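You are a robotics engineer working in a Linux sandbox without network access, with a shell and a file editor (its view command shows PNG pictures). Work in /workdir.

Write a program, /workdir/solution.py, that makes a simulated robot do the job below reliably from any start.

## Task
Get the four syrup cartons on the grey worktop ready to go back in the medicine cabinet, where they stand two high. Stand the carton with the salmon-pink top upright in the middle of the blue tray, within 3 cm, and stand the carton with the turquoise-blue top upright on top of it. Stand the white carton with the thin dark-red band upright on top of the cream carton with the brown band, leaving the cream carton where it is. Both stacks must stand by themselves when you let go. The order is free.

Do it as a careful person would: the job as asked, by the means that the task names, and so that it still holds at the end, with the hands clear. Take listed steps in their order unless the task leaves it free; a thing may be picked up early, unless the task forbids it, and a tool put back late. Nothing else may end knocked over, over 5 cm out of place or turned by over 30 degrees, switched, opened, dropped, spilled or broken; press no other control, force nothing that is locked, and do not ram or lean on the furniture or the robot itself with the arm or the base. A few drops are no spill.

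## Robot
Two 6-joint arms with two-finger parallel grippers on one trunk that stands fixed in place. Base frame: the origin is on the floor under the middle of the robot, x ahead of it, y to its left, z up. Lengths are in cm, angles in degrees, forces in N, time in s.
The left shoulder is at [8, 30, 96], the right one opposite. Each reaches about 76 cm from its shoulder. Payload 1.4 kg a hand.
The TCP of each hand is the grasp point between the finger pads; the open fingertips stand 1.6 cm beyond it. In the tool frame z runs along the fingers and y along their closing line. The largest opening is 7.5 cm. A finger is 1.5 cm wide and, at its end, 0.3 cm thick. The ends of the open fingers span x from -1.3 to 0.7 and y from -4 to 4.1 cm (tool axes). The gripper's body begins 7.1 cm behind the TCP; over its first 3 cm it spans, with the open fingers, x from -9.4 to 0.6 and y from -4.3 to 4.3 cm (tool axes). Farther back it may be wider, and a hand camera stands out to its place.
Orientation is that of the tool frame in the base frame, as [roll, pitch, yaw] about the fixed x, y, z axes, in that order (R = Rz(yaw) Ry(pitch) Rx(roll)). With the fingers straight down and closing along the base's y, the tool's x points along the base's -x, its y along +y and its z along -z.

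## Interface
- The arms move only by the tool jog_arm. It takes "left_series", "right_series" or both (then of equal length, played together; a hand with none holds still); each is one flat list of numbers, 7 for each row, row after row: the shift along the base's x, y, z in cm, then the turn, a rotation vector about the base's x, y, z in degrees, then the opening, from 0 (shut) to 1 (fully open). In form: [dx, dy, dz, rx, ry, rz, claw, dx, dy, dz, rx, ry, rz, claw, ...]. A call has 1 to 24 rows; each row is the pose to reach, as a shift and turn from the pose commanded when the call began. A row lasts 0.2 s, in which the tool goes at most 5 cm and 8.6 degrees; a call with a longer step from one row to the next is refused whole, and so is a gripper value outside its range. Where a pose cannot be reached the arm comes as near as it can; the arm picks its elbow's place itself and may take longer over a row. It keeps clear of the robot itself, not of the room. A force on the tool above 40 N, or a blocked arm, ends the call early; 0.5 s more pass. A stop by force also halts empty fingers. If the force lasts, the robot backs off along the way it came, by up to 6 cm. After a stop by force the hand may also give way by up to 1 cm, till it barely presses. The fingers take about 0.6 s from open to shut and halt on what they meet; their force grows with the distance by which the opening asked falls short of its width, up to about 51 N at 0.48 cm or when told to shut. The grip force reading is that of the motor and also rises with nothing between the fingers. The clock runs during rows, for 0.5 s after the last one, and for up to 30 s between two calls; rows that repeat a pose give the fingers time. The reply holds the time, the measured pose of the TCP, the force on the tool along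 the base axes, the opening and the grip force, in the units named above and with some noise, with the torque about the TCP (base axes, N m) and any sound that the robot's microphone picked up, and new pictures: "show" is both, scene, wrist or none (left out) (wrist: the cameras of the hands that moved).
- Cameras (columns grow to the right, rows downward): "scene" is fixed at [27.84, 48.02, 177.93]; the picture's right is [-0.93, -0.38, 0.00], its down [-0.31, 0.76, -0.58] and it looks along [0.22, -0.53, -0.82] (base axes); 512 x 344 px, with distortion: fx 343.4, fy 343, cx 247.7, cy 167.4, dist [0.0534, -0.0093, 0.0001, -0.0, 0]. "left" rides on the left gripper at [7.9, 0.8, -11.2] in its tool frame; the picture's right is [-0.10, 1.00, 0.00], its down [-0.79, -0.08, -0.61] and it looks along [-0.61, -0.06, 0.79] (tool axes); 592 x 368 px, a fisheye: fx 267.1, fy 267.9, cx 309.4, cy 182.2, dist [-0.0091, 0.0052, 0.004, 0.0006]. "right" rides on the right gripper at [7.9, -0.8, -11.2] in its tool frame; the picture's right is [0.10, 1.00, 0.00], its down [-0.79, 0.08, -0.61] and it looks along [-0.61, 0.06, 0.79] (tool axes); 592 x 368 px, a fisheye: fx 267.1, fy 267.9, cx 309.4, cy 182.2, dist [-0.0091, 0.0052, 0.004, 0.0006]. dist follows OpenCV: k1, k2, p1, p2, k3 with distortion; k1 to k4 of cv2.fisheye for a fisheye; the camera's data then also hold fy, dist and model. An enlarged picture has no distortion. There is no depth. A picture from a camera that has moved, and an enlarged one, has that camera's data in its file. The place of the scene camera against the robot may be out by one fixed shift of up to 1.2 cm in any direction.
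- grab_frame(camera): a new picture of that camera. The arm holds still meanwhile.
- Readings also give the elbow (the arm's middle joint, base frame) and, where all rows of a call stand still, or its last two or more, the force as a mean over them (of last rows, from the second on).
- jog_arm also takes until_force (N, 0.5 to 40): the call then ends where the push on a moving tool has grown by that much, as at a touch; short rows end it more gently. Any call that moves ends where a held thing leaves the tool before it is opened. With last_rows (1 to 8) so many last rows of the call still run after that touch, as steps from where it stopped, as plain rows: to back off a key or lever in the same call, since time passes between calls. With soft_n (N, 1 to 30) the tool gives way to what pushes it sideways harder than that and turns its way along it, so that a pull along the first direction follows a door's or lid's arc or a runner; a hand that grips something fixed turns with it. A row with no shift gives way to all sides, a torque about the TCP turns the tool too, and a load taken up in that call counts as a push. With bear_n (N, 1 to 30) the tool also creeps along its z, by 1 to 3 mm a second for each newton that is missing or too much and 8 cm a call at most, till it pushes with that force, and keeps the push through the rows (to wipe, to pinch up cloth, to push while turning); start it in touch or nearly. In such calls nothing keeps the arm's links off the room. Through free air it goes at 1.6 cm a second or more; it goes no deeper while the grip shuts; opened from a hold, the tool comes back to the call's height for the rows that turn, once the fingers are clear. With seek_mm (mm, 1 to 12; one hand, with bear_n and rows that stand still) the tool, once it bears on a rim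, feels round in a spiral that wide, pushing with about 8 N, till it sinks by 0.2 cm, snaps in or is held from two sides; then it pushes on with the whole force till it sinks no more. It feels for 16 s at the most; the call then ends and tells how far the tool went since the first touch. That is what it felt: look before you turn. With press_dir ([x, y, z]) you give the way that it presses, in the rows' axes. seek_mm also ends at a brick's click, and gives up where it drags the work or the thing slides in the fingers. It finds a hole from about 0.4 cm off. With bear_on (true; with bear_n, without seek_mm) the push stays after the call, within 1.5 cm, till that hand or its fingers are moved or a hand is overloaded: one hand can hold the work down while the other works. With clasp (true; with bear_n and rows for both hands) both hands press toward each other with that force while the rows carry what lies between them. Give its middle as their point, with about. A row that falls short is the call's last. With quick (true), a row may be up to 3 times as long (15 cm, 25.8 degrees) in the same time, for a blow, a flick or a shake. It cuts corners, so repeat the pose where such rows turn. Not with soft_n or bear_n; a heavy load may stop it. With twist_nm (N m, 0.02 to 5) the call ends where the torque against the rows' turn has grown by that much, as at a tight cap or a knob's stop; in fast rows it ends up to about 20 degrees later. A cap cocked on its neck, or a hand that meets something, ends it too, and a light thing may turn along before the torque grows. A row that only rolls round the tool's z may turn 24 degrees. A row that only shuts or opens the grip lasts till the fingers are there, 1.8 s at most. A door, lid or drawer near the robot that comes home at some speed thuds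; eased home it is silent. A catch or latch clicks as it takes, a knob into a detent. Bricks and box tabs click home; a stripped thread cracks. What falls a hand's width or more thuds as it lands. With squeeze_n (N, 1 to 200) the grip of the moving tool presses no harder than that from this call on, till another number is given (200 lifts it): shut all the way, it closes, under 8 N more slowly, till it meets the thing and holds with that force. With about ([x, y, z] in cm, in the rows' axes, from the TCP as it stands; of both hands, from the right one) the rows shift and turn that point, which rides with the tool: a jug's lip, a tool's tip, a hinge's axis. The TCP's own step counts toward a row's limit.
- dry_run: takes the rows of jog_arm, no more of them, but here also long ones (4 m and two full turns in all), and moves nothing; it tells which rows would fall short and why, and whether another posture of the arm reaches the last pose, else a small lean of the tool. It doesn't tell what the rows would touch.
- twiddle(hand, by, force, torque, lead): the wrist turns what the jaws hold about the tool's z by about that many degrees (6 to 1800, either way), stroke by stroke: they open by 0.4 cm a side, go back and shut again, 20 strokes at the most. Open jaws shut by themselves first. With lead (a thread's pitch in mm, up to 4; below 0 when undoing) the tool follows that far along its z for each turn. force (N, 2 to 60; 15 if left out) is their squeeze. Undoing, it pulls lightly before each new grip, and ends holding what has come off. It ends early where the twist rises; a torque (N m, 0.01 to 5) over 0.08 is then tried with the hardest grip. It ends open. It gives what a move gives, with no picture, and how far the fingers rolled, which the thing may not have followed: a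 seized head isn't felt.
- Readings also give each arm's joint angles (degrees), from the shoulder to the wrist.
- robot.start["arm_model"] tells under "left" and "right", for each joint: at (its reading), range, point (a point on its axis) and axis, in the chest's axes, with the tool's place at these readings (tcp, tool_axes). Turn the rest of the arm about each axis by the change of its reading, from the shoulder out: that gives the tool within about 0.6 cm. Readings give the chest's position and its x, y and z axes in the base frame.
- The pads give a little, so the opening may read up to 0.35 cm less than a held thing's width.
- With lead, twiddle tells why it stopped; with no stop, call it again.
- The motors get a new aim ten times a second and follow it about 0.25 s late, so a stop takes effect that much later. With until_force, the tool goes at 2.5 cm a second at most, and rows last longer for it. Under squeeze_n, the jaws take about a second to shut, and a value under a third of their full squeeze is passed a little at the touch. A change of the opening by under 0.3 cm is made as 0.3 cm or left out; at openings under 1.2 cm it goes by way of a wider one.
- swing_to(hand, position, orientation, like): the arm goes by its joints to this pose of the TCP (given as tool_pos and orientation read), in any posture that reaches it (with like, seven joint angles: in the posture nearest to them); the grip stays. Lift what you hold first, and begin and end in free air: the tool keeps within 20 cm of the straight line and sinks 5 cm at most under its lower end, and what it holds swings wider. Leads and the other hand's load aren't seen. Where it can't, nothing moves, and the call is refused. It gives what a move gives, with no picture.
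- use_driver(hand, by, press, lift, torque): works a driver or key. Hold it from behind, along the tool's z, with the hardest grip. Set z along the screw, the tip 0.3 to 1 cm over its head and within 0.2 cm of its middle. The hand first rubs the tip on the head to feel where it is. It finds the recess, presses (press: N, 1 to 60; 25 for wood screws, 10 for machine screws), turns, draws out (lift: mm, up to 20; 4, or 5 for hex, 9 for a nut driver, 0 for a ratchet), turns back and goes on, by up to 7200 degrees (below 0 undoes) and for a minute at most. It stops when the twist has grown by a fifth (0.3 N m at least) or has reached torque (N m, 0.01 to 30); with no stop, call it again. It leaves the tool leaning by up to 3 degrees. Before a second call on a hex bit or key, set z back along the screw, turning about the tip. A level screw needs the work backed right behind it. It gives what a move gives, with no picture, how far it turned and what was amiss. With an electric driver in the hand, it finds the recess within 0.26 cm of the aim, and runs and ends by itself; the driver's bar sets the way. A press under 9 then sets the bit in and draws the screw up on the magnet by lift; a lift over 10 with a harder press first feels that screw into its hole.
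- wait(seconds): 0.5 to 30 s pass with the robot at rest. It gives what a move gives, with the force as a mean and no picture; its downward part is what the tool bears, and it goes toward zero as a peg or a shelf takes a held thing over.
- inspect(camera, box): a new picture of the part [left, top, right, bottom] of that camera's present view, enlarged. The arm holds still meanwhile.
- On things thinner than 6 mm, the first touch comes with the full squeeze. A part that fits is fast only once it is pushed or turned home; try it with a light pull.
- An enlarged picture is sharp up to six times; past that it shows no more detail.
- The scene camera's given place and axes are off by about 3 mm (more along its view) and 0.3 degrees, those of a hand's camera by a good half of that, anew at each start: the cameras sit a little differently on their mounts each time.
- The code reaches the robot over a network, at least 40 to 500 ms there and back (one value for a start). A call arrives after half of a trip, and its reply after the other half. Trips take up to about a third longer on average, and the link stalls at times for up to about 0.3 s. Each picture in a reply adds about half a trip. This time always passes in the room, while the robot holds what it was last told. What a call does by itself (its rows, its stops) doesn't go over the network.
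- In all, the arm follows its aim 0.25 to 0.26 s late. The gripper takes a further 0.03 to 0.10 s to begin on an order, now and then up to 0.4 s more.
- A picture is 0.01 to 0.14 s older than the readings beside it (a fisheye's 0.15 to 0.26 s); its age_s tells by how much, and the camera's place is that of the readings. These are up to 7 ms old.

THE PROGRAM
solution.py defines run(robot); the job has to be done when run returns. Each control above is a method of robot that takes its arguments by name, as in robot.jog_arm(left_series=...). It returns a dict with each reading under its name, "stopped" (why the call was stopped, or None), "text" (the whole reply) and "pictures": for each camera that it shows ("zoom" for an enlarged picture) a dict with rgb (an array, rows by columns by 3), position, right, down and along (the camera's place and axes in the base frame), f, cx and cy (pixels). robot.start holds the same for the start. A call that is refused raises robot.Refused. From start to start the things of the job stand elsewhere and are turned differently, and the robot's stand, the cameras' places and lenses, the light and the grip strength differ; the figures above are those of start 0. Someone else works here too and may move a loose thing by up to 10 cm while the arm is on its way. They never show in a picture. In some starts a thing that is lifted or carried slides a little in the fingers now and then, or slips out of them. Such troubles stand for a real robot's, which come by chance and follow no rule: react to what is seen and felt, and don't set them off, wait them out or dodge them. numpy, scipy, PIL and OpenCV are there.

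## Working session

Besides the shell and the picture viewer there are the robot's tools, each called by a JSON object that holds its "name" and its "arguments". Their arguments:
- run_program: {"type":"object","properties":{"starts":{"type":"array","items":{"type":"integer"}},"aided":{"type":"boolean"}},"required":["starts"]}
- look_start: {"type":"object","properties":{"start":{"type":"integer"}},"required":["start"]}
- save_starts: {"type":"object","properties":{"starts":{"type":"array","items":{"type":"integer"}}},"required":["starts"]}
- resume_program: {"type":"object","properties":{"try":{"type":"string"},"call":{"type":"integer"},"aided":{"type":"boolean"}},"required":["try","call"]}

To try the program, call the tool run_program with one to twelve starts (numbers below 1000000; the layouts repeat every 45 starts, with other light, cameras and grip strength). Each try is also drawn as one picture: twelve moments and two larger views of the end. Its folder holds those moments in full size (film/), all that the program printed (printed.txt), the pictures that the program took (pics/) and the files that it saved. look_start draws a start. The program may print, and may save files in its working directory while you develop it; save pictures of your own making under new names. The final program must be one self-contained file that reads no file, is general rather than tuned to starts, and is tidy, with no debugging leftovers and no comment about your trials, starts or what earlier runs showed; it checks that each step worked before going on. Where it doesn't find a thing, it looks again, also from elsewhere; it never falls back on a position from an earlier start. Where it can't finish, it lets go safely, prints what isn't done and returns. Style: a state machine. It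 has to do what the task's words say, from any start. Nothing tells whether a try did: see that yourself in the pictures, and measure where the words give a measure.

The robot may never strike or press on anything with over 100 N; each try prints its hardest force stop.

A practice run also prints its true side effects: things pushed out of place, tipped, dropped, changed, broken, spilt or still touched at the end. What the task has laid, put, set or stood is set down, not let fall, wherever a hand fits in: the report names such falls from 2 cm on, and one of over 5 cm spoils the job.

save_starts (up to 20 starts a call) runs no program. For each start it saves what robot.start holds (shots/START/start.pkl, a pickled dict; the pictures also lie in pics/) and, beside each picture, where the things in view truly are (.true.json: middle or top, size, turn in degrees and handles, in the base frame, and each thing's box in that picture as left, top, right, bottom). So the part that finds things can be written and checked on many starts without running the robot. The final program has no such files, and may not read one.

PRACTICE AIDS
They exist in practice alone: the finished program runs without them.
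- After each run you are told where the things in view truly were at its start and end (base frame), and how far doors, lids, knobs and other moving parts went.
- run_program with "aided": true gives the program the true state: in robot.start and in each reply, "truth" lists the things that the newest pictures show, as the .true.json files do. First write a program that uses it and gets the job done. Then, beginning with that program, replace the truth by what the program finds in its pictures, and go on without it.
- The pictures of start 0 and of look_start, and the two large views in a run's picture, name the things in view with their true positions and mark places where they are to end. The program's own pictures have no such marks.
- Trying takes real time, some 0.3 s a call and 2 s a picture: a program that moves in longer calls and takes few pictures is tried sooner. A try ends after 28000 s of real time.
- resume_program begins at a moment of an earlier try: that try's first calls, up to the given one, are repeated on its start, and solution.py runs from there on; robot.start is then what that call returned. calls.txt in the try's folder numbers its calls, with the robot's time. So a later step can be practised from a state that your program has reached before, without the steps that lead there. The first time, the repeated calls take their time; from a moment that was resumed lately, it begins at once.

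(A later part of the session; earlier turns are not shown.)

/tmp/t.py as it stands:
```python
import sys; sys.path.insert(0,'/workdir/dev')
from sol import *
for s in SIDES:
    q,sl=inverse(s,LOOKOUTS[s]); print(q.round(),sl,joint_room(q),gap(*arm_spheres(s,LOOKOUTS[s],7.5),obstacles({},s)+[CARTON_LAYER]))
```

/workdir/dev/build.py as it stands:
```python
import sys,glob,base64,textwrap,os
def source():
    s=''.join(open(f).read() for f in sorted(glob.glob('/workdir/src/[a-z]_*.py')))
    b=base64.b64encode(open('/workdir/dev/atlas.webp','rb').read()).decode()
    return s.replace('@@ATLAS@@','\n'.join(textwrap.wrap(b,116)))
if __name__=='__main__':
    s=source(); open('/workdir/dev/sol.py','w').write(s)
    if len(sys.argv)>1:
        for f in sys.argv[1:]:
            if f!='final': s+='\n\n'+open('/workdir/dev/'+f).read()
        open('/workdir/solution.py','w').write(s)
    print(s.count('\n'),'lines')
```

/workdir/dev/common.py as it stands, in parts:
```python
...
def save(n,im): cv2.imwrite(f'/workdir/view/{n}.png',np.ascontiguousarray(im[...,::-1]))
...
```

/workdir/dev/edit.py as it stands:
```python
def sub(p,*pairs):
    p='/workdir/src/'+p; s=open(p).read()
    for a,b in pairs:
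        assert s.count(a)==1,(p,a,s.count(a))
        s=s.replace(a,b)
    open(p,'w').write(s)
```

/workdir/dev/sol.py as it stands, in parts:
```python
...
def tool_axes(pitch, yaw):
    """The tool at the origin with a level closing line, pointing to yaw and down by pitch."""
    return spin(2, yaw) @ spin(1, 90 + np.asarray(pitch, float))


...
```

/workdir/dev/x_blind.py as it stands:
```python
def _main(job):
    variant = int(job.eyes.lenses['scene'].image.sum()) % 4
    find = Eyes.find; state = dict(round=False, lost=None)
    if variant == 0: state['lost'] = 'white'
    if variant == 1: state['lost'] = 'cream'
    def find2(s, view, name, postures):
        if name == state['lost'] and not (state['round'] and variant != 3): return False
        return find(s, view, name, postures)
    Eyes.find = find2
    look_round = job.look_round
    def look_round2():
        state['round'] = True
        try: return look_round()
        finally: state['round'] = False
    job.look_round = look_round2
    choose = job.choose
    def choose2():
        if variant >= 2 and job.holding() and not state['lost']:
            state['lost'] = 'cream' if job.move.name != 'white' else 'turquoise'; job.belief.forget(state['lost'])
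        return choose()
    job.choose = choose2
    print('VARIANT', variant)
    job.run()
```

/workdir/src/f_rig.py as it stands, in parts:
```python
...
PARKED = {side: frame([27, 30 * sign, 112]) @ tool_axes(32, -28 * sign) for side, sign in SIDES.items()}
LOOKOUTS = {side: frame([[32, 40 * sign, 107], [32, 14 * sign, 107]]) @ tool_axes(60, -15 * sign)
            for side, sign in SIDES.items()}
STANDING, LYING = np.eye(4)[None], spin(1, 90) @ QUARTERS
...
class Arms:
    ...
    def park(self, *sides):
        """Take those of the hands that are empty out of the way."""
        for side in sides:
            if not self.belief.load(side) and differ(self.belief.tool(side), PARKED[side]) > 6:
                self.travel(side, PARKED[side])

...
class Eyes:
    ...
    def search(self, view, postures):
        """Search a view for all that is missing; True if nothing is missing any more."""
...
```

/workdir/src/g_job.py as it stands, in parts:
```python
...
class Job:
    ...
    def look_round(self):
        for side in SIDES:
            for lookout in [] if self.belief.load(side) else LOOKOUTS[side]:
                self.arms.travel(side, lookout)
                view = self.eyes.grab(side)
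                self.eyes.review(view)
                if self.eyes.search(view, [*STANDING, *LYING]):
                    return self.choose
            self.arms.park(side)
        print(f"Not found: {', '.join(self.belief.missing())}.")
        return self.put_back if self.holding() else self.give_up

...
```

{"name": "run_program", "arguments": {"starts": [2,7,9,13,20,26,35], "aided": true}}

```text
start 2: the program ran to its end; ended at 352 s after 203 calls; force stops 0; side effects: none; picture: runs/028_start2/film.png
truly, at the start (base frame, cm): vitamin C syrup carton middle [54.4, -8.5, 92.7], turned -132.0 degrees; blue stock tray top [76.9, 2.3, 87.3], turned 21.0 degrees; multivitamin carton middle [65.7, -21.8, 92.5], turned -180.0 degrees; allergy syrup carton middle [55.0, 13.0, 92.3], turned -69.0 degrees; cough syrup carton middle [56.9, 5.6, 92.3], turned -79.0 degrees; top supply chest drawer middle [74.2, -5.0, 74.4], slid to 0.0 (shut 0.0, open 44.5)
truly, at the end (base frame, cm): vitamin C syrup carton middle [75.2, 2.0, 93.1], turned -155.0 degrees; blue stock tray top [76.9, 2.3, 87.3], turned 21.0 degrees; multivitamin carton middle [75.3, 2.2, 104.3], turned -155.0 degrees; allergy syrup carton middle [56.9, 5.5, 103.0], turned -2.0 degrees; cough syrup carton middle [56.9, 5.6, 92.3], turned -79.0 degrees
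truly, parts that move: top supply chest drawer slides from 0 (shut) to 445 (open) mm: 0 at the start, 0 to 0 on the way, 0 at the end; second supply chest drawer slides from 0 (shut) to 445 (open) mm: 0 at the start, 0 to 0 on the way, 0 at the end
VARIANT 1
Setback: the right arm stopped: stopped in row 8 (right hand): the held thing left the tool; the commanded pose is now the measured one.
Setback: the right arm stopped: stopped in row 5 (right hand): the held thing left the tool; the commanded pose is now the measured one.
Both stacks stand.

start 7: the program ran to its end; ended at 127 s after 84 calls; force stops 0; side effects: none; picture: runs/028_start7/film.png
truly, at the start (base frame, cm): vitamin C syrup carton middle [51.3, -20.1, 92.7], turned -38.0 degrees; blue stock tray top [75.3, -12.1, 87.3], turned -169.0 degrees; multivitamin carton middle [45.0, -30.0, 92.5], turned 128.0 degrees; allergy syrup carton middle [55.6, 19.8, 92.3], turned -104.0 degrees; cough syrup carton middle [53.2, -1.3, 92.3], turned 172.0 degrees; top supply chest drawer middle [54.2, -5.0, 74.4], slid to 0.0 (shut 0.0, open 44.5); second supply chest drawer middle [54.2, -5.0, 60.9], slid to 0.0 (shut 0.0, open 44.5)
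truly, at the end (base frame, cm): vitamin C syrup carton middle [51.3, -20.1, 92.7], turned -38.0 degrees; blue stock tray top [75.3, -12.1, 87.3], turned -169.0 degrees; multivitamin carton middle [45.0, -30.0, 92.5], turned 128.0 degrees; allergy syrup carton middle [55.9, 19.7, 92.3], turned -103.0 degrees; cough syrup carton middle [53.2, -1.3, 92.3], turned 172.0 degrees
truly, parts that move: top supply chest drawer slides from 0 (shut) to 445 (open) mm: 0 at the start, 0 to 0 on the way, 0 at the end; second supply chest drawer slides from 0 (shut) to 445 (open) mm: 0 at the start, 0 to 0 on the way, 0 at the end
VARIANT 3
Not found: turquoise.
Not found: turquoise.
Not done: pink on tray, turquoise on pink, white on cream.

start 9: the program ran to its end; ended at 204 s after 155 calls; force stops 0; side effects: none; picture: runs/028_start9/film.png
truly, at the start (base frame, cm): vitamin C syrup carton middle [44.4, -3.6, 92.7], turned -179.0 degrees; blue stock tray top [80.0, -10.4, 87.3], turned -169.0 degrees; multivitamin carton middle [57.4, -27.5, 92.5], turned -178.0 degrees; allergy syrup carton middle [51.1, 13.4, 92.3], turned 119.0 degrees; cough syrup carton middle [62.7, -7.6, 92.3], turned -90.0 degrees; top supply chest drawer middle [59.2, -5.0, 74.4], slid to 0.0 (shut 0.0, open 44.5)
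truly, at the end (base frame, cm): vitamin C syrup carton middle [79.3, -10.2, 93.1], turned -165.0 degrees; blue stock tray top [80.0, -10.4, 87.3], turned -169.0 degrees; multivitamin carton middle [78.7, -10.2, 104.3], turned -165.0 degrees; allergy syrup carton middle [63.2, -7.4, 103.0], turned 90.0 degrees; cough syrup carton middle [62.7, -7.6, 92.3], turned -90.0 degrees
truly, parts that move: top supply chest drawer slides from 0 (shut) to 445 (open) mm: 0 at the start, 0 to 0 on the way, 0 at the end; second supply chest drawer slides from 0 (shut) to 445 (open) mm: 0 at the start, 0 to 0 on the way, 0 at the end
VARIANT 0
Both stacks stand.

start 13: the program ran to its end; ended at 128 s after 86 calls; force stops 0; side effects: none; picture: runs/028_start13/film.png
truly, at the start (base frame, cm): vitamin C syrup carton middle [52.5, -17.4, 92.7], turned -99.0 degrees; blue stock tray top [73.2, -7.5, 87.3], turned -179.0 degrees; multivitamin carton middle [47.2, -25.1, 92.5], turned -67.0 degrees; allergy syrup carton middle [68.0, 18.8, 92.3], turned -18.0 degrees; cough syrup carton middle [58.4, 2.7, 92.3], turned -15.0 degrees; top supply chest drawer middle [54.2, -5.0, 74.4], slid to 0.0 (shut 0.0, open 44.5); second supply chest drawer middle [54.2, -5.0, 60.9], slid to 0.0 (shut 0.0, open 44.5)
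truly, at the end (base frame, cm): vitamin C syrup carton middle [52.5, -17.4, 92.7], turned -99.0 degrees; blue stock tray top [73.2, -7.5, 87.3], turned -179.0 degrees; multivitamin carton middle [47.2, -25.1, 92.5], turned -67.0 degrees; allergy syrup carton middle [68.8, 15.7, 92.3], turned -19.0 degrees; cough syrup carton middle [58.4, 2.7, 92.3], turned -15.0 degrees
truly, parts that move: top supply chest drawer slides from 0 (shut) to 445 (open) mm: 0 at the start, 0 to 0 on the way, 0 at the end; second supply chest drawer slides from 0 (shut) to 445 (open) mm: 0 at the start, 0 to 0 on the way, 0 at the end
VARIANT 0
Setback: the left arm stopped: stopped in row 8 (left hand): the held thing left the tool; the commanded pose is now the measured one.
Not found: white.
Not done: pink on tray, turquoise on pink, white on cream.

start 20: the program ran to its end; ended at 136 s after 85 calls; force stops 0; side effects: none; picture: runs/028_start20/film.png
truly, at the start (base frame, cm): vitamin C syrup carton middle [44.9, -13.2, 92.7], turned -146.0 degrees; blue stock tray top [71.3, -12.5, 87.3], turned 176.0 degrees; multivitamin carton middle [55.1, -17.2, 92.5], turned -109.0 degrees; allergy syrup carton middle [62.8, 11.6, 92.3], turned -101.0 degrees; cough syrup carton middle [53.6, -10.3, 92.3], turned -2.0 degrees; blue stock tray middle [71.3, -12.5, 89.5], turned 176.0 degrees; top supply chest drawer middle [64.2, -5.0, 74.4], slid to 0.0 (shut 0.0, open 44.5); second supply chest drawer middle [64.2, -5.0, 60.9], slid to 0.0 (shut 0.0, open 44.5)
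truly, at the end (base frame, cm): vitamin C syrup carton middle [45.4, -13.1, 92.7], turned -146.0 degrees; blue stock tray top [71.3, -12.5, 87.3], turned 176.0 degrees; multivitamin carton middle [55.1, -17.2, 92.5], turned -109.0 degrees; allergy syrup carton middle [62.8, 11.6, 92.3], turned -101.0 degrees; cough syrup carton middle [53.6, -10.3, 92.3], turned -2.0 degrees
truly, parts that move: top supply chest drawer slides from 0 (shut) to 445 (open) mm: 0 at the start, 0 to 0 on the way, 0 at the end; second supply chest drawer slides from 0 (shut) to 445 (open) mm: 0 at the start, 0 to 0 on the way, 0 at the end
VARIANT 3
Not found: cream.
Not found: cream.
Not done: pink on tray, turquoise on pink, white on cream.

start 26: the program ran to its end; ended at 183 s after 143 calls; force stops 0; side effects: none; picture: runs/028_start26/film.png
truly, at the start (base frame, cm): vitamin C syrup carton middle [48.9, -17.1, 92.7], turned 150.0 degrees; blue stock tray top [73.7, 0.5, 87.3], turned 32.0 degrees; multivitamin carton middle [52.6, -32.8, 92.5], turned 108.0 degrees; allergy syrup carton middle [44.4, 6.5, 92.3], turned 126.0 degrees; cough syrup carton middle [48.4, -7.0, 92.3], turned 90.0 degrees; top supply chest drawer middle [64.2, -5.0, 74.4], slid to 0.0 (shut 0.0, open 44.5); second supply chest drawer middle [64.2, -5.0, 60.9], slid to 0.0 (shut 0.0, open 44.5)
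truly, at the end (base frame, cm): vitamin C syrup carton middle [71.8, 0.2, 93.1], turned 115.0 degrees; blue stock tray top [73.7, 0.5, 87.3], turned 31.0 degrees; multivitamin carton middle [71.4, 0.2, 104.3], turned 115.0 degrees; allergy syrup carton middle [48.5, -7.1, 103.0], turned 90.0 degrees; cough syrup carton middle [48.4, -7.0, 92.3], turned 90.0 degrees
truly, parts that move: top supply chest drawer slides from 0 (shut) to 445 (open) mm: 0 at the start, 0 to 0 on the way, 0 at the end; second supply chest drawer slides from 0 (shut) to 445 (open) mm: 0 at the start, 0 to 0 on the way, 0 at the end
VARIANT 0
Both stacks stand.

start 35: the program ran to its end; ended at 222 s after 177 calls; force stops 0; side effects: none; picture: runs/028_start35/film.png
truly, at the start (base frame, cm): vitamin C syrup carton middle [55.6, -18.1, 92.7], turned 92.0 degrees; blue stock tray top [77.6, -10.9, 87.3], turned -4.0 degrees; multivitamin carton middle [53.3, -31.3, 92.5], turned 42.0 degrees; allergy syrup carton middle [55.2, 17.9, 92.3], turned -73.0 degrees; cough syrup carton middle [56.2, -11.2, 92.3], turned -160.0 degrees; top supply chest drawer middle [69.2, -5.0, 74.4], slid to 0.0 (shut 0.0, open 44.5); blue stock tray middle [77.6, -10.9, 89.5], turned -4.0 degrees
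truly, at the end (base frame, cm): vitamin C syrup carton middle [77.2, -11.0, 93.1], turned 105.0 degrees; blue stock tray top [77.6, -10.9, 87.3], turned -4.0 degrees; multivitamin carton middle [76.7, -10.9, 104.3], turned 15.0 degrees; allergy syrup carton middle [56.6, -11.1, 103.0], turned -70.0 degrees; cough syrup carton middle [56.2, -11.2, 92.3], turned -160.0 degrees
truly, parts that move: top supply chest drawer slides from 0 (shut) to 445 (open) mm: 0 at the start, 0 to 0 on the way, 0 at the end; second supply chest drawer slides from 0 (shut) to 445 (open) mm: 0 at the start, 0 to 0 on the way, 0 at the end
VARIANT 0
Both stacks stand.
```

```bash
cd /workdir/dev; awk '/== look_round/{n++} n>=1' ../runs/028_start13/log.txt | grep -E 'identify|look_round|grab_frame|PRINT' | cut -c1-170 | head -70; ls ../runs/028_start13/pics | grep -E 'left.png|right.png' | tr '\n' ' '
```

```text
== look_round 
  #17 grab_frame {'camera': 'left'}
     identify left white at[69.00 18.40 92.35] tilt0 True q0.62/21 q0.75/27 q0.02/1 q0.83/30 innov[-0.06  0.02  0.13 -0.16 -0.61 -0.00] sd[2.05 2.05 0.26] T err[0.40 0.25
  #20 grab_frame {'camera': 'left'}
  #26 grab_frame {'camera': 'left'}
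  #28 grab_frame {'camera': 'left'}
  #32 grab_frame {'camera': 'left'}
PRINT Setback: the left arm stopped: stopped in row 8 (left hand): the held thing left the tool; the commanded pose is now the measured one.
  #35 grab_frame {'camera': 'scene'}
  #36 grab_frame {'camera': 'left'}
  #37 grab_frame {'camera': 'right'}
  #39 grab_frame {'camera': 'scene'}
  #40 grab_frame {'camera': 'scene'}
== look_round white
  #46 grab_frame {'camera': 'left'}
     identify left white at[ 66.60 -34.40  89.30] tilt90 False q0.01/0 q0.00/0 q0.00/0 q0.00/0 q0.00/0 q0.00/0 q0.01/0 q0.02/0 
     identify left white at[ 57.80 -43.60  89.30] tilt90 False q0.07/1 q0.00/0 q0.00/0 q0.00/0 q0.00/0 q0.01/0 q0.01/0 q0.04/0 
     identify left white at[ 70.60 -46.40  89.30] tilt90 False q0.01/0 q0.00/0 q0.00/0 q0.02/0 q0.01/0 q0.01/0 q0.03/0 q0.00/0 
     identify left white at[91.40  4.80 89.30] tilt90 False q0.17/3 q0.03/0 q0.02/1 q0.02/1 q0.04/0 q0.00/0 q0.00/0 q0.00/0 
     identify left white at[ 61.40 -51.60  89.30] tilt90 False q0.00/0 q0.00/0 q0.00/0 q0.00/0 q0.01/0 q0.04/0 q0.01/0 q0.00/0 
     identify left white at[ 56.60 -40.00  89.30] tilt90 False q0.04/0 q0.05/1 q0.00/0 q0.05/1 q0.00/0 q0.03/0 q0.03/0 q0.03/0 
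     identify left white at[ 67.00 -38.40  89.30] tilt90 False q0.01/0 q0.00/0 q0.00/0 q0.00/0 q0.00/0 q0.00/0 q0.00/0 q0.00/0 
     identify left white at[ 61.40 -33.20  89.30] tilt90 False q0.02/0 q0.00/0 q0.00/0 q0.01/0 q0.00/0 q0.00/0 q0.00/0 q0.00/0 
  #56 grab_frame {'camera': 'left'}
     identify left white at[ 59.00 -30.40  89.30] tilt90 False q0.00/0 q0.01/0 q0.01/0 q0.00/0 q0.09/1 q0.03/1 q0.03/1 q0.01/0 
     identify left white at[ 57.40 -34.00  89.30] tilt90 False q0.01/0 q0.02/0 q0.01/0 q0.02/0 q0.00/0 q0.02/0 q0.02/0 q0.02/0 
     identify left white at[ 48.60 -18.00  92.35] tilt0 False q0.02/1 q0.01/0 q0.01/0 q0.02/1 
     identify left white at[ 76.20 -44.80  89.30] tilt90 False q0.00/0 q0.00/0 q0.00/0 q0.00/0 q0.00/0 q0.00/0 q0.00/0 q0.00/0 
     identify left white at[ 62.60 -25.60  89.30] tilt90 False q0.00/0 q0.06/0 q0.00/0 q0.00/0 q0.00/0 q0.00/0 q0.00/0 q0.00/0 
     identify left white at[ 57.40 -20.40  89.30] tilt90 False q0.02/0 q0.00/0 q0.18/0 q0.00/0 q0.00/0 q0.00/0 q0.00/0 q0.00/0 
     identify left white at[41.80 -7.60 89.30] tilt90 False q0.02/0 q0.02/1 q0.03/1 q0.03/1 q0.02/1 q0.01/0 q0.02/1 q0.02/1 
     identify left white at[ 74.20 -41.60  89.30] tilt90 False q0.00/0 q0.00/0 q0.00/0 q0.01/0 q0.00/0 q0.00/0 q0.00/0 q0.00/0 
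  #67 grab_frame {'camera': 'right'}
     identify right white at[68.60 20.00 89.30] tilt90 False q0.00/0 q0.00/0 q0.01/0 q0.06/1 q0.01/0 q0.02/0 q0.00/0 q0.02/0 
     identify right white at[65.80 14.80 89.30] tilt90 False q0.07/0 q0.04/0 q0.01/0 q0.01/0 q0.01/0 q0.02/0 q0.01/0 q0.00/0 
     identify right white at[61.40 14.00 89.30] tilt90 False q0.01/0 q0.02/1 q0.01/0 q0.01/0 q0.00/0 q0.03/1 q0.01/0 q0.02/1 
     identify right white at[79.00 32.00 89.30] tilt90 False q0.21/3 q0.02/0 q0.01/0 q0.01/0 q0.01/0 q0.03/0 q0.02/0 q0.03/0 
     identify right white at[64.20 19.20 89.30] tilt90 False q0.02/1 q0.02/1 q0.02/1 q0.02/0 q0.03/1 q0.01/0 q0.01/0 q0.00/0 
     identify right white at[ 45.00 -16.00  89.30] tilt90 False q0.02/1 q0.02/1 q0.03/2 q0.02/1 q0.02/1 q0.02/1 q0.01/0 q0.01/0 
     identify right white at[77.00 35.20 89.30] tilt90 False q0.09/3 q0.08/2 q0.02/1 q0.09/3 q0.00/0 q0.01/0 q0.00/0 q0.01/0 
     identify right white at[61.00  8.40 89.30] tilt90 False q0.02/0 q0.01/0 q0.01/0 q0.01/0 q0.07/0 q0.06/0 q0.00/0 q0.01/0 
  #77 grab_frame {'camera': 'right'}
     identify right white at[ 41.00 -16.00  89.30] tilt90 False q0.09/2 q0.08/2 q0.03/1 q0.09/2 q0.04/2 q0.02/1 q0.03/1 q0.01/0 
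     identify right white at[76.20 14.00 89.30] tilt90 False q0.05/0 q0.03/0 q0.01/0 q0.00/0 q0.00/0 q0.02/0 q0.01/0 q0.08/1 
     identify right white at[ 50.60 -13.60  89.30] tilt90 False q0.04/1 q0.02/1 q0.02/1 q0.05/1 q0.05/0 q0.02/0 q0.00/0 q0.01/0 
     identify right white at[ 44.60 -19.20  89.30] tilt90 False q0.05/1 q0.02/0 q0.01/0 q0.01/0 q0.02/1 q0.02/1 q0.01/0 q0.02/0 
     identify right white at[ 53.40 -10.80  89.30] tilt90 False q0.01/0 q0.02/1 q0.02/1 q0.01/0 q0.01/0 q0.01/0 q0.01/0 q0.01/1 
     identify right white at[ 41.80 -17.60  92.35] tilt0 False q0.05/2 q0.06/2 q0.02/1 q0.05/2 
     identify right white at[70.60 10.80 89.30] tilt90 False q0.00/0 q0.00/0 q0.00/0 q0.00/0 q0.00/0 q0.00/0 q0.04/0 q0.00/0 
     identify right white at[ 43.00 -12.00  89.30] tilt90 False q0.02/1 q0.03/1 q0.02/1 q0.03/1 q0.03/1 q0.03/1 q0.02/1 q0.02/1 
PRINT Not found: white.
PRINT Not done: pink on tray, turquoise on pink, white on cream.
000_left.png 000_right.png 010_left.png 011_right.png 019_left.png 024_left.png 030_left.png 033_left.png 038_left.png 043_left.png 044_right.png 054_left.png 066_left.png 080_right.png 092_right.png 
```

```bash
cd /workdir/runs/028_start13/pics; python -c "
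from PIL import Image
ims=[Image.open(f) for f in ('019_left.png','054_left.png','066_left.png','092_right.png')]
W=Image.new('RGB',(1184,736))
for i,m in enumerate(ims): W.paste(m.rotate(180),((i%2)*592,(i//2)*368))
W.save('/workdir/view/lo.png')"
```

```text
(no output)
```

View /workdir/view/lo.png

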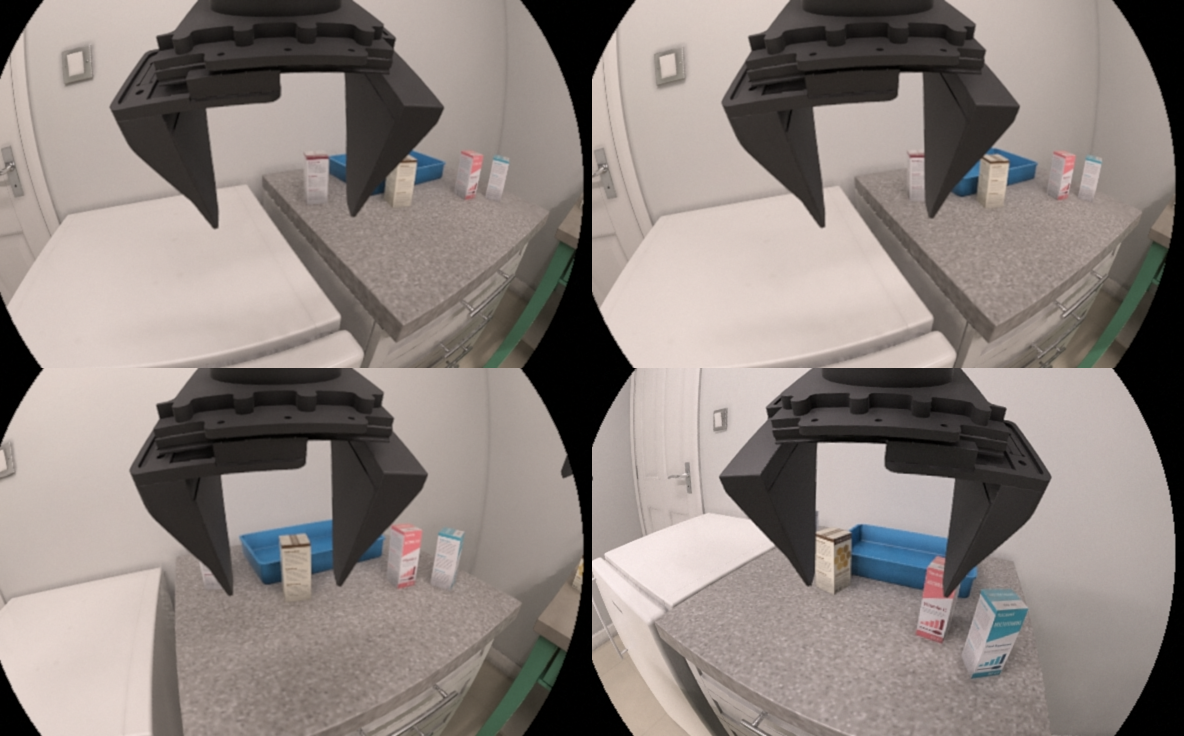

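```bash
cd /workdir/dev; cat > e_tmp.py <<'E'
from edit import sub
sub('f_rig.py',
("[[32, 40 * sign, 107], [32, 14 * sign, 107]]) @ tool_axes(60, -15 * sign)","[[33, 38 * sign, 112], [33, 12 * sign, 112]]) @ tool_axes(46, -15 * sign)"))
sub('g_job.py',
("""                if self.eyes.search(view, [*STANDING, *LYING]):
                    return self.choose
            self.arms.park(side)""","""                if self.eyes.search(view, STANDING) or self.eyes.search(view, LYING):
                    return self.choose
            self.arms.park(side)"""))
E
python e_tmp.py; rm e_tmp.py; python build.py hooks.py x_blind.py; python /tmp/t.py; sed -i 's/variant = int(job.eyes.lenses\[.scene.\].image.sum()) % 4/variant = int(job.eyes.lenses["scene"].image.sum()) % 3/' x_blind.py;  python build.py hooks.py x_blind.py
```

```text
1840 lines
[[ 28. -16.  92.  69. -28.  34.]
 [-40. -11.  90.  60.  17. -19.]] [11.55358636 10.94704881] [15.32572329 23.91746795] [10.08211517 10.18154144]
[[-28. -16.  92.  69.  28. -34.]
 [ 40. -11.  90.  60. -17.  19.]] [11.55358636 10.94704881] [15.32572329 23.91746795] [10.08211517 10.18154144]
1840 lines
```

{"name": "run_program", "arguments": {"starts": [13,3,17,29,38,44], "aided": true}}

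```text
start 13: the program ran to its end; ended at 187 s after 141 calls; force stops 0; side effects: none; picture: runs/029_start13/film.png
truly, at the start (base frame, cm): vitamin C syrup carton middle [52.5, -17.4, 92.7], turned -99.0 degrees; blue stock tray top [73.2, -7.5, 87.3], turned -179.0 degrees; multivitamin carton middle [47.2, -25.1, 92.5], turned -67.0 degrees; allergy syrup carton middle [68.0, 18.8, 92.3], turned -18.0 degrees; cough syrup carton middle [58.4, 2.7, 92.3], turned -15.0 degrees; top supply chest drawer middle [54.2, -5.0, 74.4], slid to 0.0 (shut 0.0, open 44.5); second supply chest drawer middle [54.2, -5.0, 60.9], slid to 0.0 (shut 0.0, open 44.5)
truly, at the end (base frame, cm): vitamin C syrup carton middle [74.0, -7.5, 93.1], turned -71.0 degrees; multivitamin carton middle [73.9, -7.4, 104.3], turned -72.0 degrees; allergy syrup carton middle [58.4, 2.7, 103.0], turned -15.0 degrees; cough syrup carton middle [58.4, 2.7, 92.3], turned -15.0 degrees
truly, parts that move: top supply chest drawer slides from 0 (shut) to 445 (open) mm: 0 at the start, 0 to 0 on the way, 0 at the end; second supply chest drawer slides from 0 (shut) to 445 (open) mm: 0 at the start, 0 to 0 on the way, 0 at the end
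VARIANT 0
Both stacks stand.

start 3: the program ran to its end; ended at 199 s after 144 calls; force stops 0; side effects: none; picture: runs/029_start3/film.png
truly, at the start (base frame, cm): vitamin C syrup carton middle [38.4, -14.6, 92.7], turned 92.0 degrees; blue stock tray top [66.3, 10.2, 87.3], turned -40.0 degrees; multivitamin carton middle [46.5, -23.8, 92.5], turned 173.0 degrees; allergy syrup carton middle [39.1, 8.1, 92.3], turned -88.0 degrees; cough syrup carton middle [45.7, 4.3, 92.3], turned 1.0 degrees; blue stock tray middle [66.3, 10.2, 89.5], turned -40.0 degrees; top supply chest drawer middle [59.2, -5.0, 74.4], slid to 0.0 (shut 0.0, open 44.5)
truly, at the end (base frame, cm): vitamin C syrup carton middle [66.5, 10.5, 93.1], turned 163.0 degrees; blue stock tray top [66.4, 10.2, 87.3], turned -40.0 degrees; multivitamin carton middle [66.4, 10.6, 104.3], turned -146.0 degrees; allergy syrup carton middle [45.9, 4.3, 103.0], turned -89.0 degrees; cough syrup carton middle [45.7, 4.3, 92.3], turned 1.0 degrees
truly, parts that move: top supply chest drawer slides from 0 (shut) to 445 (open) mm: 0 at the start, 0 to 0 on the way, 0 at the end; second supply chest drawer slides from 0 (shut) to 445 (open) mm: 0 at the start, 0 to 0 on the way, 0 at the end
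VARIANT 1
Both stacks stand.

start 17: the program ran to its end; ended at 196 s after 158 calls; force stops 0; side effects: none; picture: runs/029_start17/film.png
truly, at the start (base frame, cm): vitamin C syrup carton middle [51.9, -3.2, 92.7], turned 14.0 degrees; blue stock tray top [75.0, -6.4, 87.3], turned 31.0 degrees; multivitamin carton middle [54.2, -25.1, 92.5], turned 21.0 degrees; allergy syrup carton middle [48.7, 19.5, 92.3], turned -87.0 degrees; cough syrup carton middle [50.5, 6.3, 92.3], turned -3.0 degrees; top supply chest drawer middle [69.2, -5.0, 74.4], slid to 0.0 (shut 0.0, open 44.5); blue stock tray middle [75.0, -6.4, 89.5], turned 31.0 degrees
truly, at the end (base frame, cm): vitamin C syrup carton middle [75.2, -6.4, 93.1], turned 19.0 degrees; blue stock tray top [75.0, -6.4, 87.3], turned 31.0 degrees; multivitamin carton middle [75.0, -6.3, 104.3], turned 19.0 degrees; allergy syrup carton middle [50.6, 6.4, 103.0], turned -93.0 degrees; cough syrup carton middle [50.5, 6.3, 92.3], turned -3.0 degrees
truly, parts that move: top supply chest drawer slides from 0 (shut) to 445 (open) mm: 0 at the start, 0 to 0 on the way, 0 at the end
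VARIANT 2
Both stacks stand.

start 29: the program ran to its end; ended at 224 s after 149 calls; force stops 0; side effects: none; picture: runs/029_start29/film.png
truly, at the start (base frame, cm): vitamin C syrup carton middle [39.8, -18.2, 92.7], turned 104.0 degrees; blue stock tray top [70.8, -22.9, 87.3], turned 91.0 degrees; multivitamin carton middle [42.4, -32.3, 92.5], turned -42.0 degrees; allergy syrup carton middle [41.6, -7.1, 92.3], turned 69.0 degrees; cough syrup carton middle [47.3, -19.6, 92.3], turned -91.0 degrees; top supply chest drawer middle [59.2, -10.0, 74.4], slid to 0.0 (shut 0.0, open 44.5); blue stock tray middle [70.8, -22.9, 89.5], turned 91.0 degrees
truly, at the end (base frame, cm): vitamin C syrup carton middle [71.4, -22.6, 93.1], turned 97.0 degrees; blue stock tray top [70.8, -22.9, 87.3], turned 91.0 degrees; multivitamin carton middle [71.7, -22.6, 104.3], turned 6.0 degrees; allergy syrup carton middle [47.5, -19.5, 103.0], turned -1.0 degrees; cough syrup carton middle [47.3, -19.6, 92.3], turned -91.0 degrees
truly, parts that move: top supply chest drawer slides from 0 (shut) to 445 (open) mm: 0 at the start, 0 to 0 on the way, 0 at the end; second supply chest drawer slides from 0 (shut) to 445 (open) mm: 0 at the start, 0 to 0 on the way, 0 at the end
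VARIANT 1
Both stacks stand.

start 38: the program ran to its end; ended at 192 s after 142 calls; force stops 0; side effects: none; picture: runs/029_start38/film.png
truly, at the start (base frame, cm): vitamin C syrup carton middle [55.8, -11.9, 92.7], turned -39.0 degrees; blue stock tray top [70.8, 0.5, 87.3], turned -176.0 degrees; multivitamin carton middle [44.6, -19.2, 92.5], turned -26.0 degrees; allergy syrup carton middle [53.3, 11.0, 92.3], turned 108.0 degrees; cough syrup carton middle [46.9, -4.4, 92.3], turned 30.0 degrees; top supply chest drawer middle [54.2, -5.0, 74.4], slid to 0.0 (shut 0.0, open 44.5); blue stock tray middle [70.8, 0.5, 89.5], turned -176.0 degrees; second supply chest drawer middle [54.2, -5.0, 60.9], slid to 0.0 (shut 0.0, open 44.5)
truly, at the end (base frame, cm): vitamin C syrup carton middle [71.3, 1.0, 93.1], turned -65.0 degrees; blue stock tray top [70.8, 0.5, 87.3], turned -176.0 degrees; multivitamin carton middle [71.1, 1.2, 104.3], turned -24.0 degrees; allergy syrup carton middle [47.0, -4.4, 103.0], turned 119.0 degrees; cough syrup carton middle [46.9, -4.4, 92.3], turned 30.0 degrees
truly, parts that move: top supply chest drawer slides from 0 (shut) to 445 (open) mm: 0 at the start, 0 to 0 on the way, 0 at the end; second supply chest drawer slides from 0 (shut) to 445 (open) mm: 0 at the start, 0 to 0 on the way, 0 at the end
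VARIANT 0
Both stacks stand.

start 44: the program ran to its end; ended at 298 s after 189 calls; force stops 0; side effects: none; picture: runs/029_start44/film.png
truly, at the start (base frame, cm): vitamin C syrup carton middle [47.8, -16.0, 92.7], turned -159.0 degrees; blue stock tray top [75.4, -7.5, 87.3], turned -90.0 degrees; multivitamin carton middle [45.0, -22.9, 92.5], turned 177.0 degrees; allergy syrup carton middle [56.3, 12.7, 92.3], turned -93.0 degrees; cough syrup carton middle [45.9, -1.2, 92.3], turned 38.0 degrees; top supply chest drawer middle [64.2, -10.0, 74.4], slid to 0.0 (shut 0.0, open 44.5)
truly, at the end (base frame, cm): vitamin C syrup carton middle [74.0, -7.6, 93.1], turned -174.0 degrees; blue stock tray top [75.4, -7.5, 87.3], turned -90.0 degrees; multivitamin carton middle [73.7, -7.6, 104.3], turned -162.0 degrees; allergy syrup carton middle [46.0, -1.4, 103.0], turned -142.0 degrees; cough syrup carton middle [45.9, -1.2, 92.3], turned 38.0 degrees
truly, parts that move: top supply chest drawer slides from 0 (shut) to 445 (open) mm: 0 at the start, 0 to 0 on the way, 0 at the end; second supply chest drawer slides from 0 (shut) to 445 (open) mm: 0 at the start, 0 to 0 on the way, 0 at the end
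VARIANT 2
Both stacks stand.
```

```bash
cd /workdir/dev; python build.py hooks.py x_moved.py
```

```text
1838 lines
```

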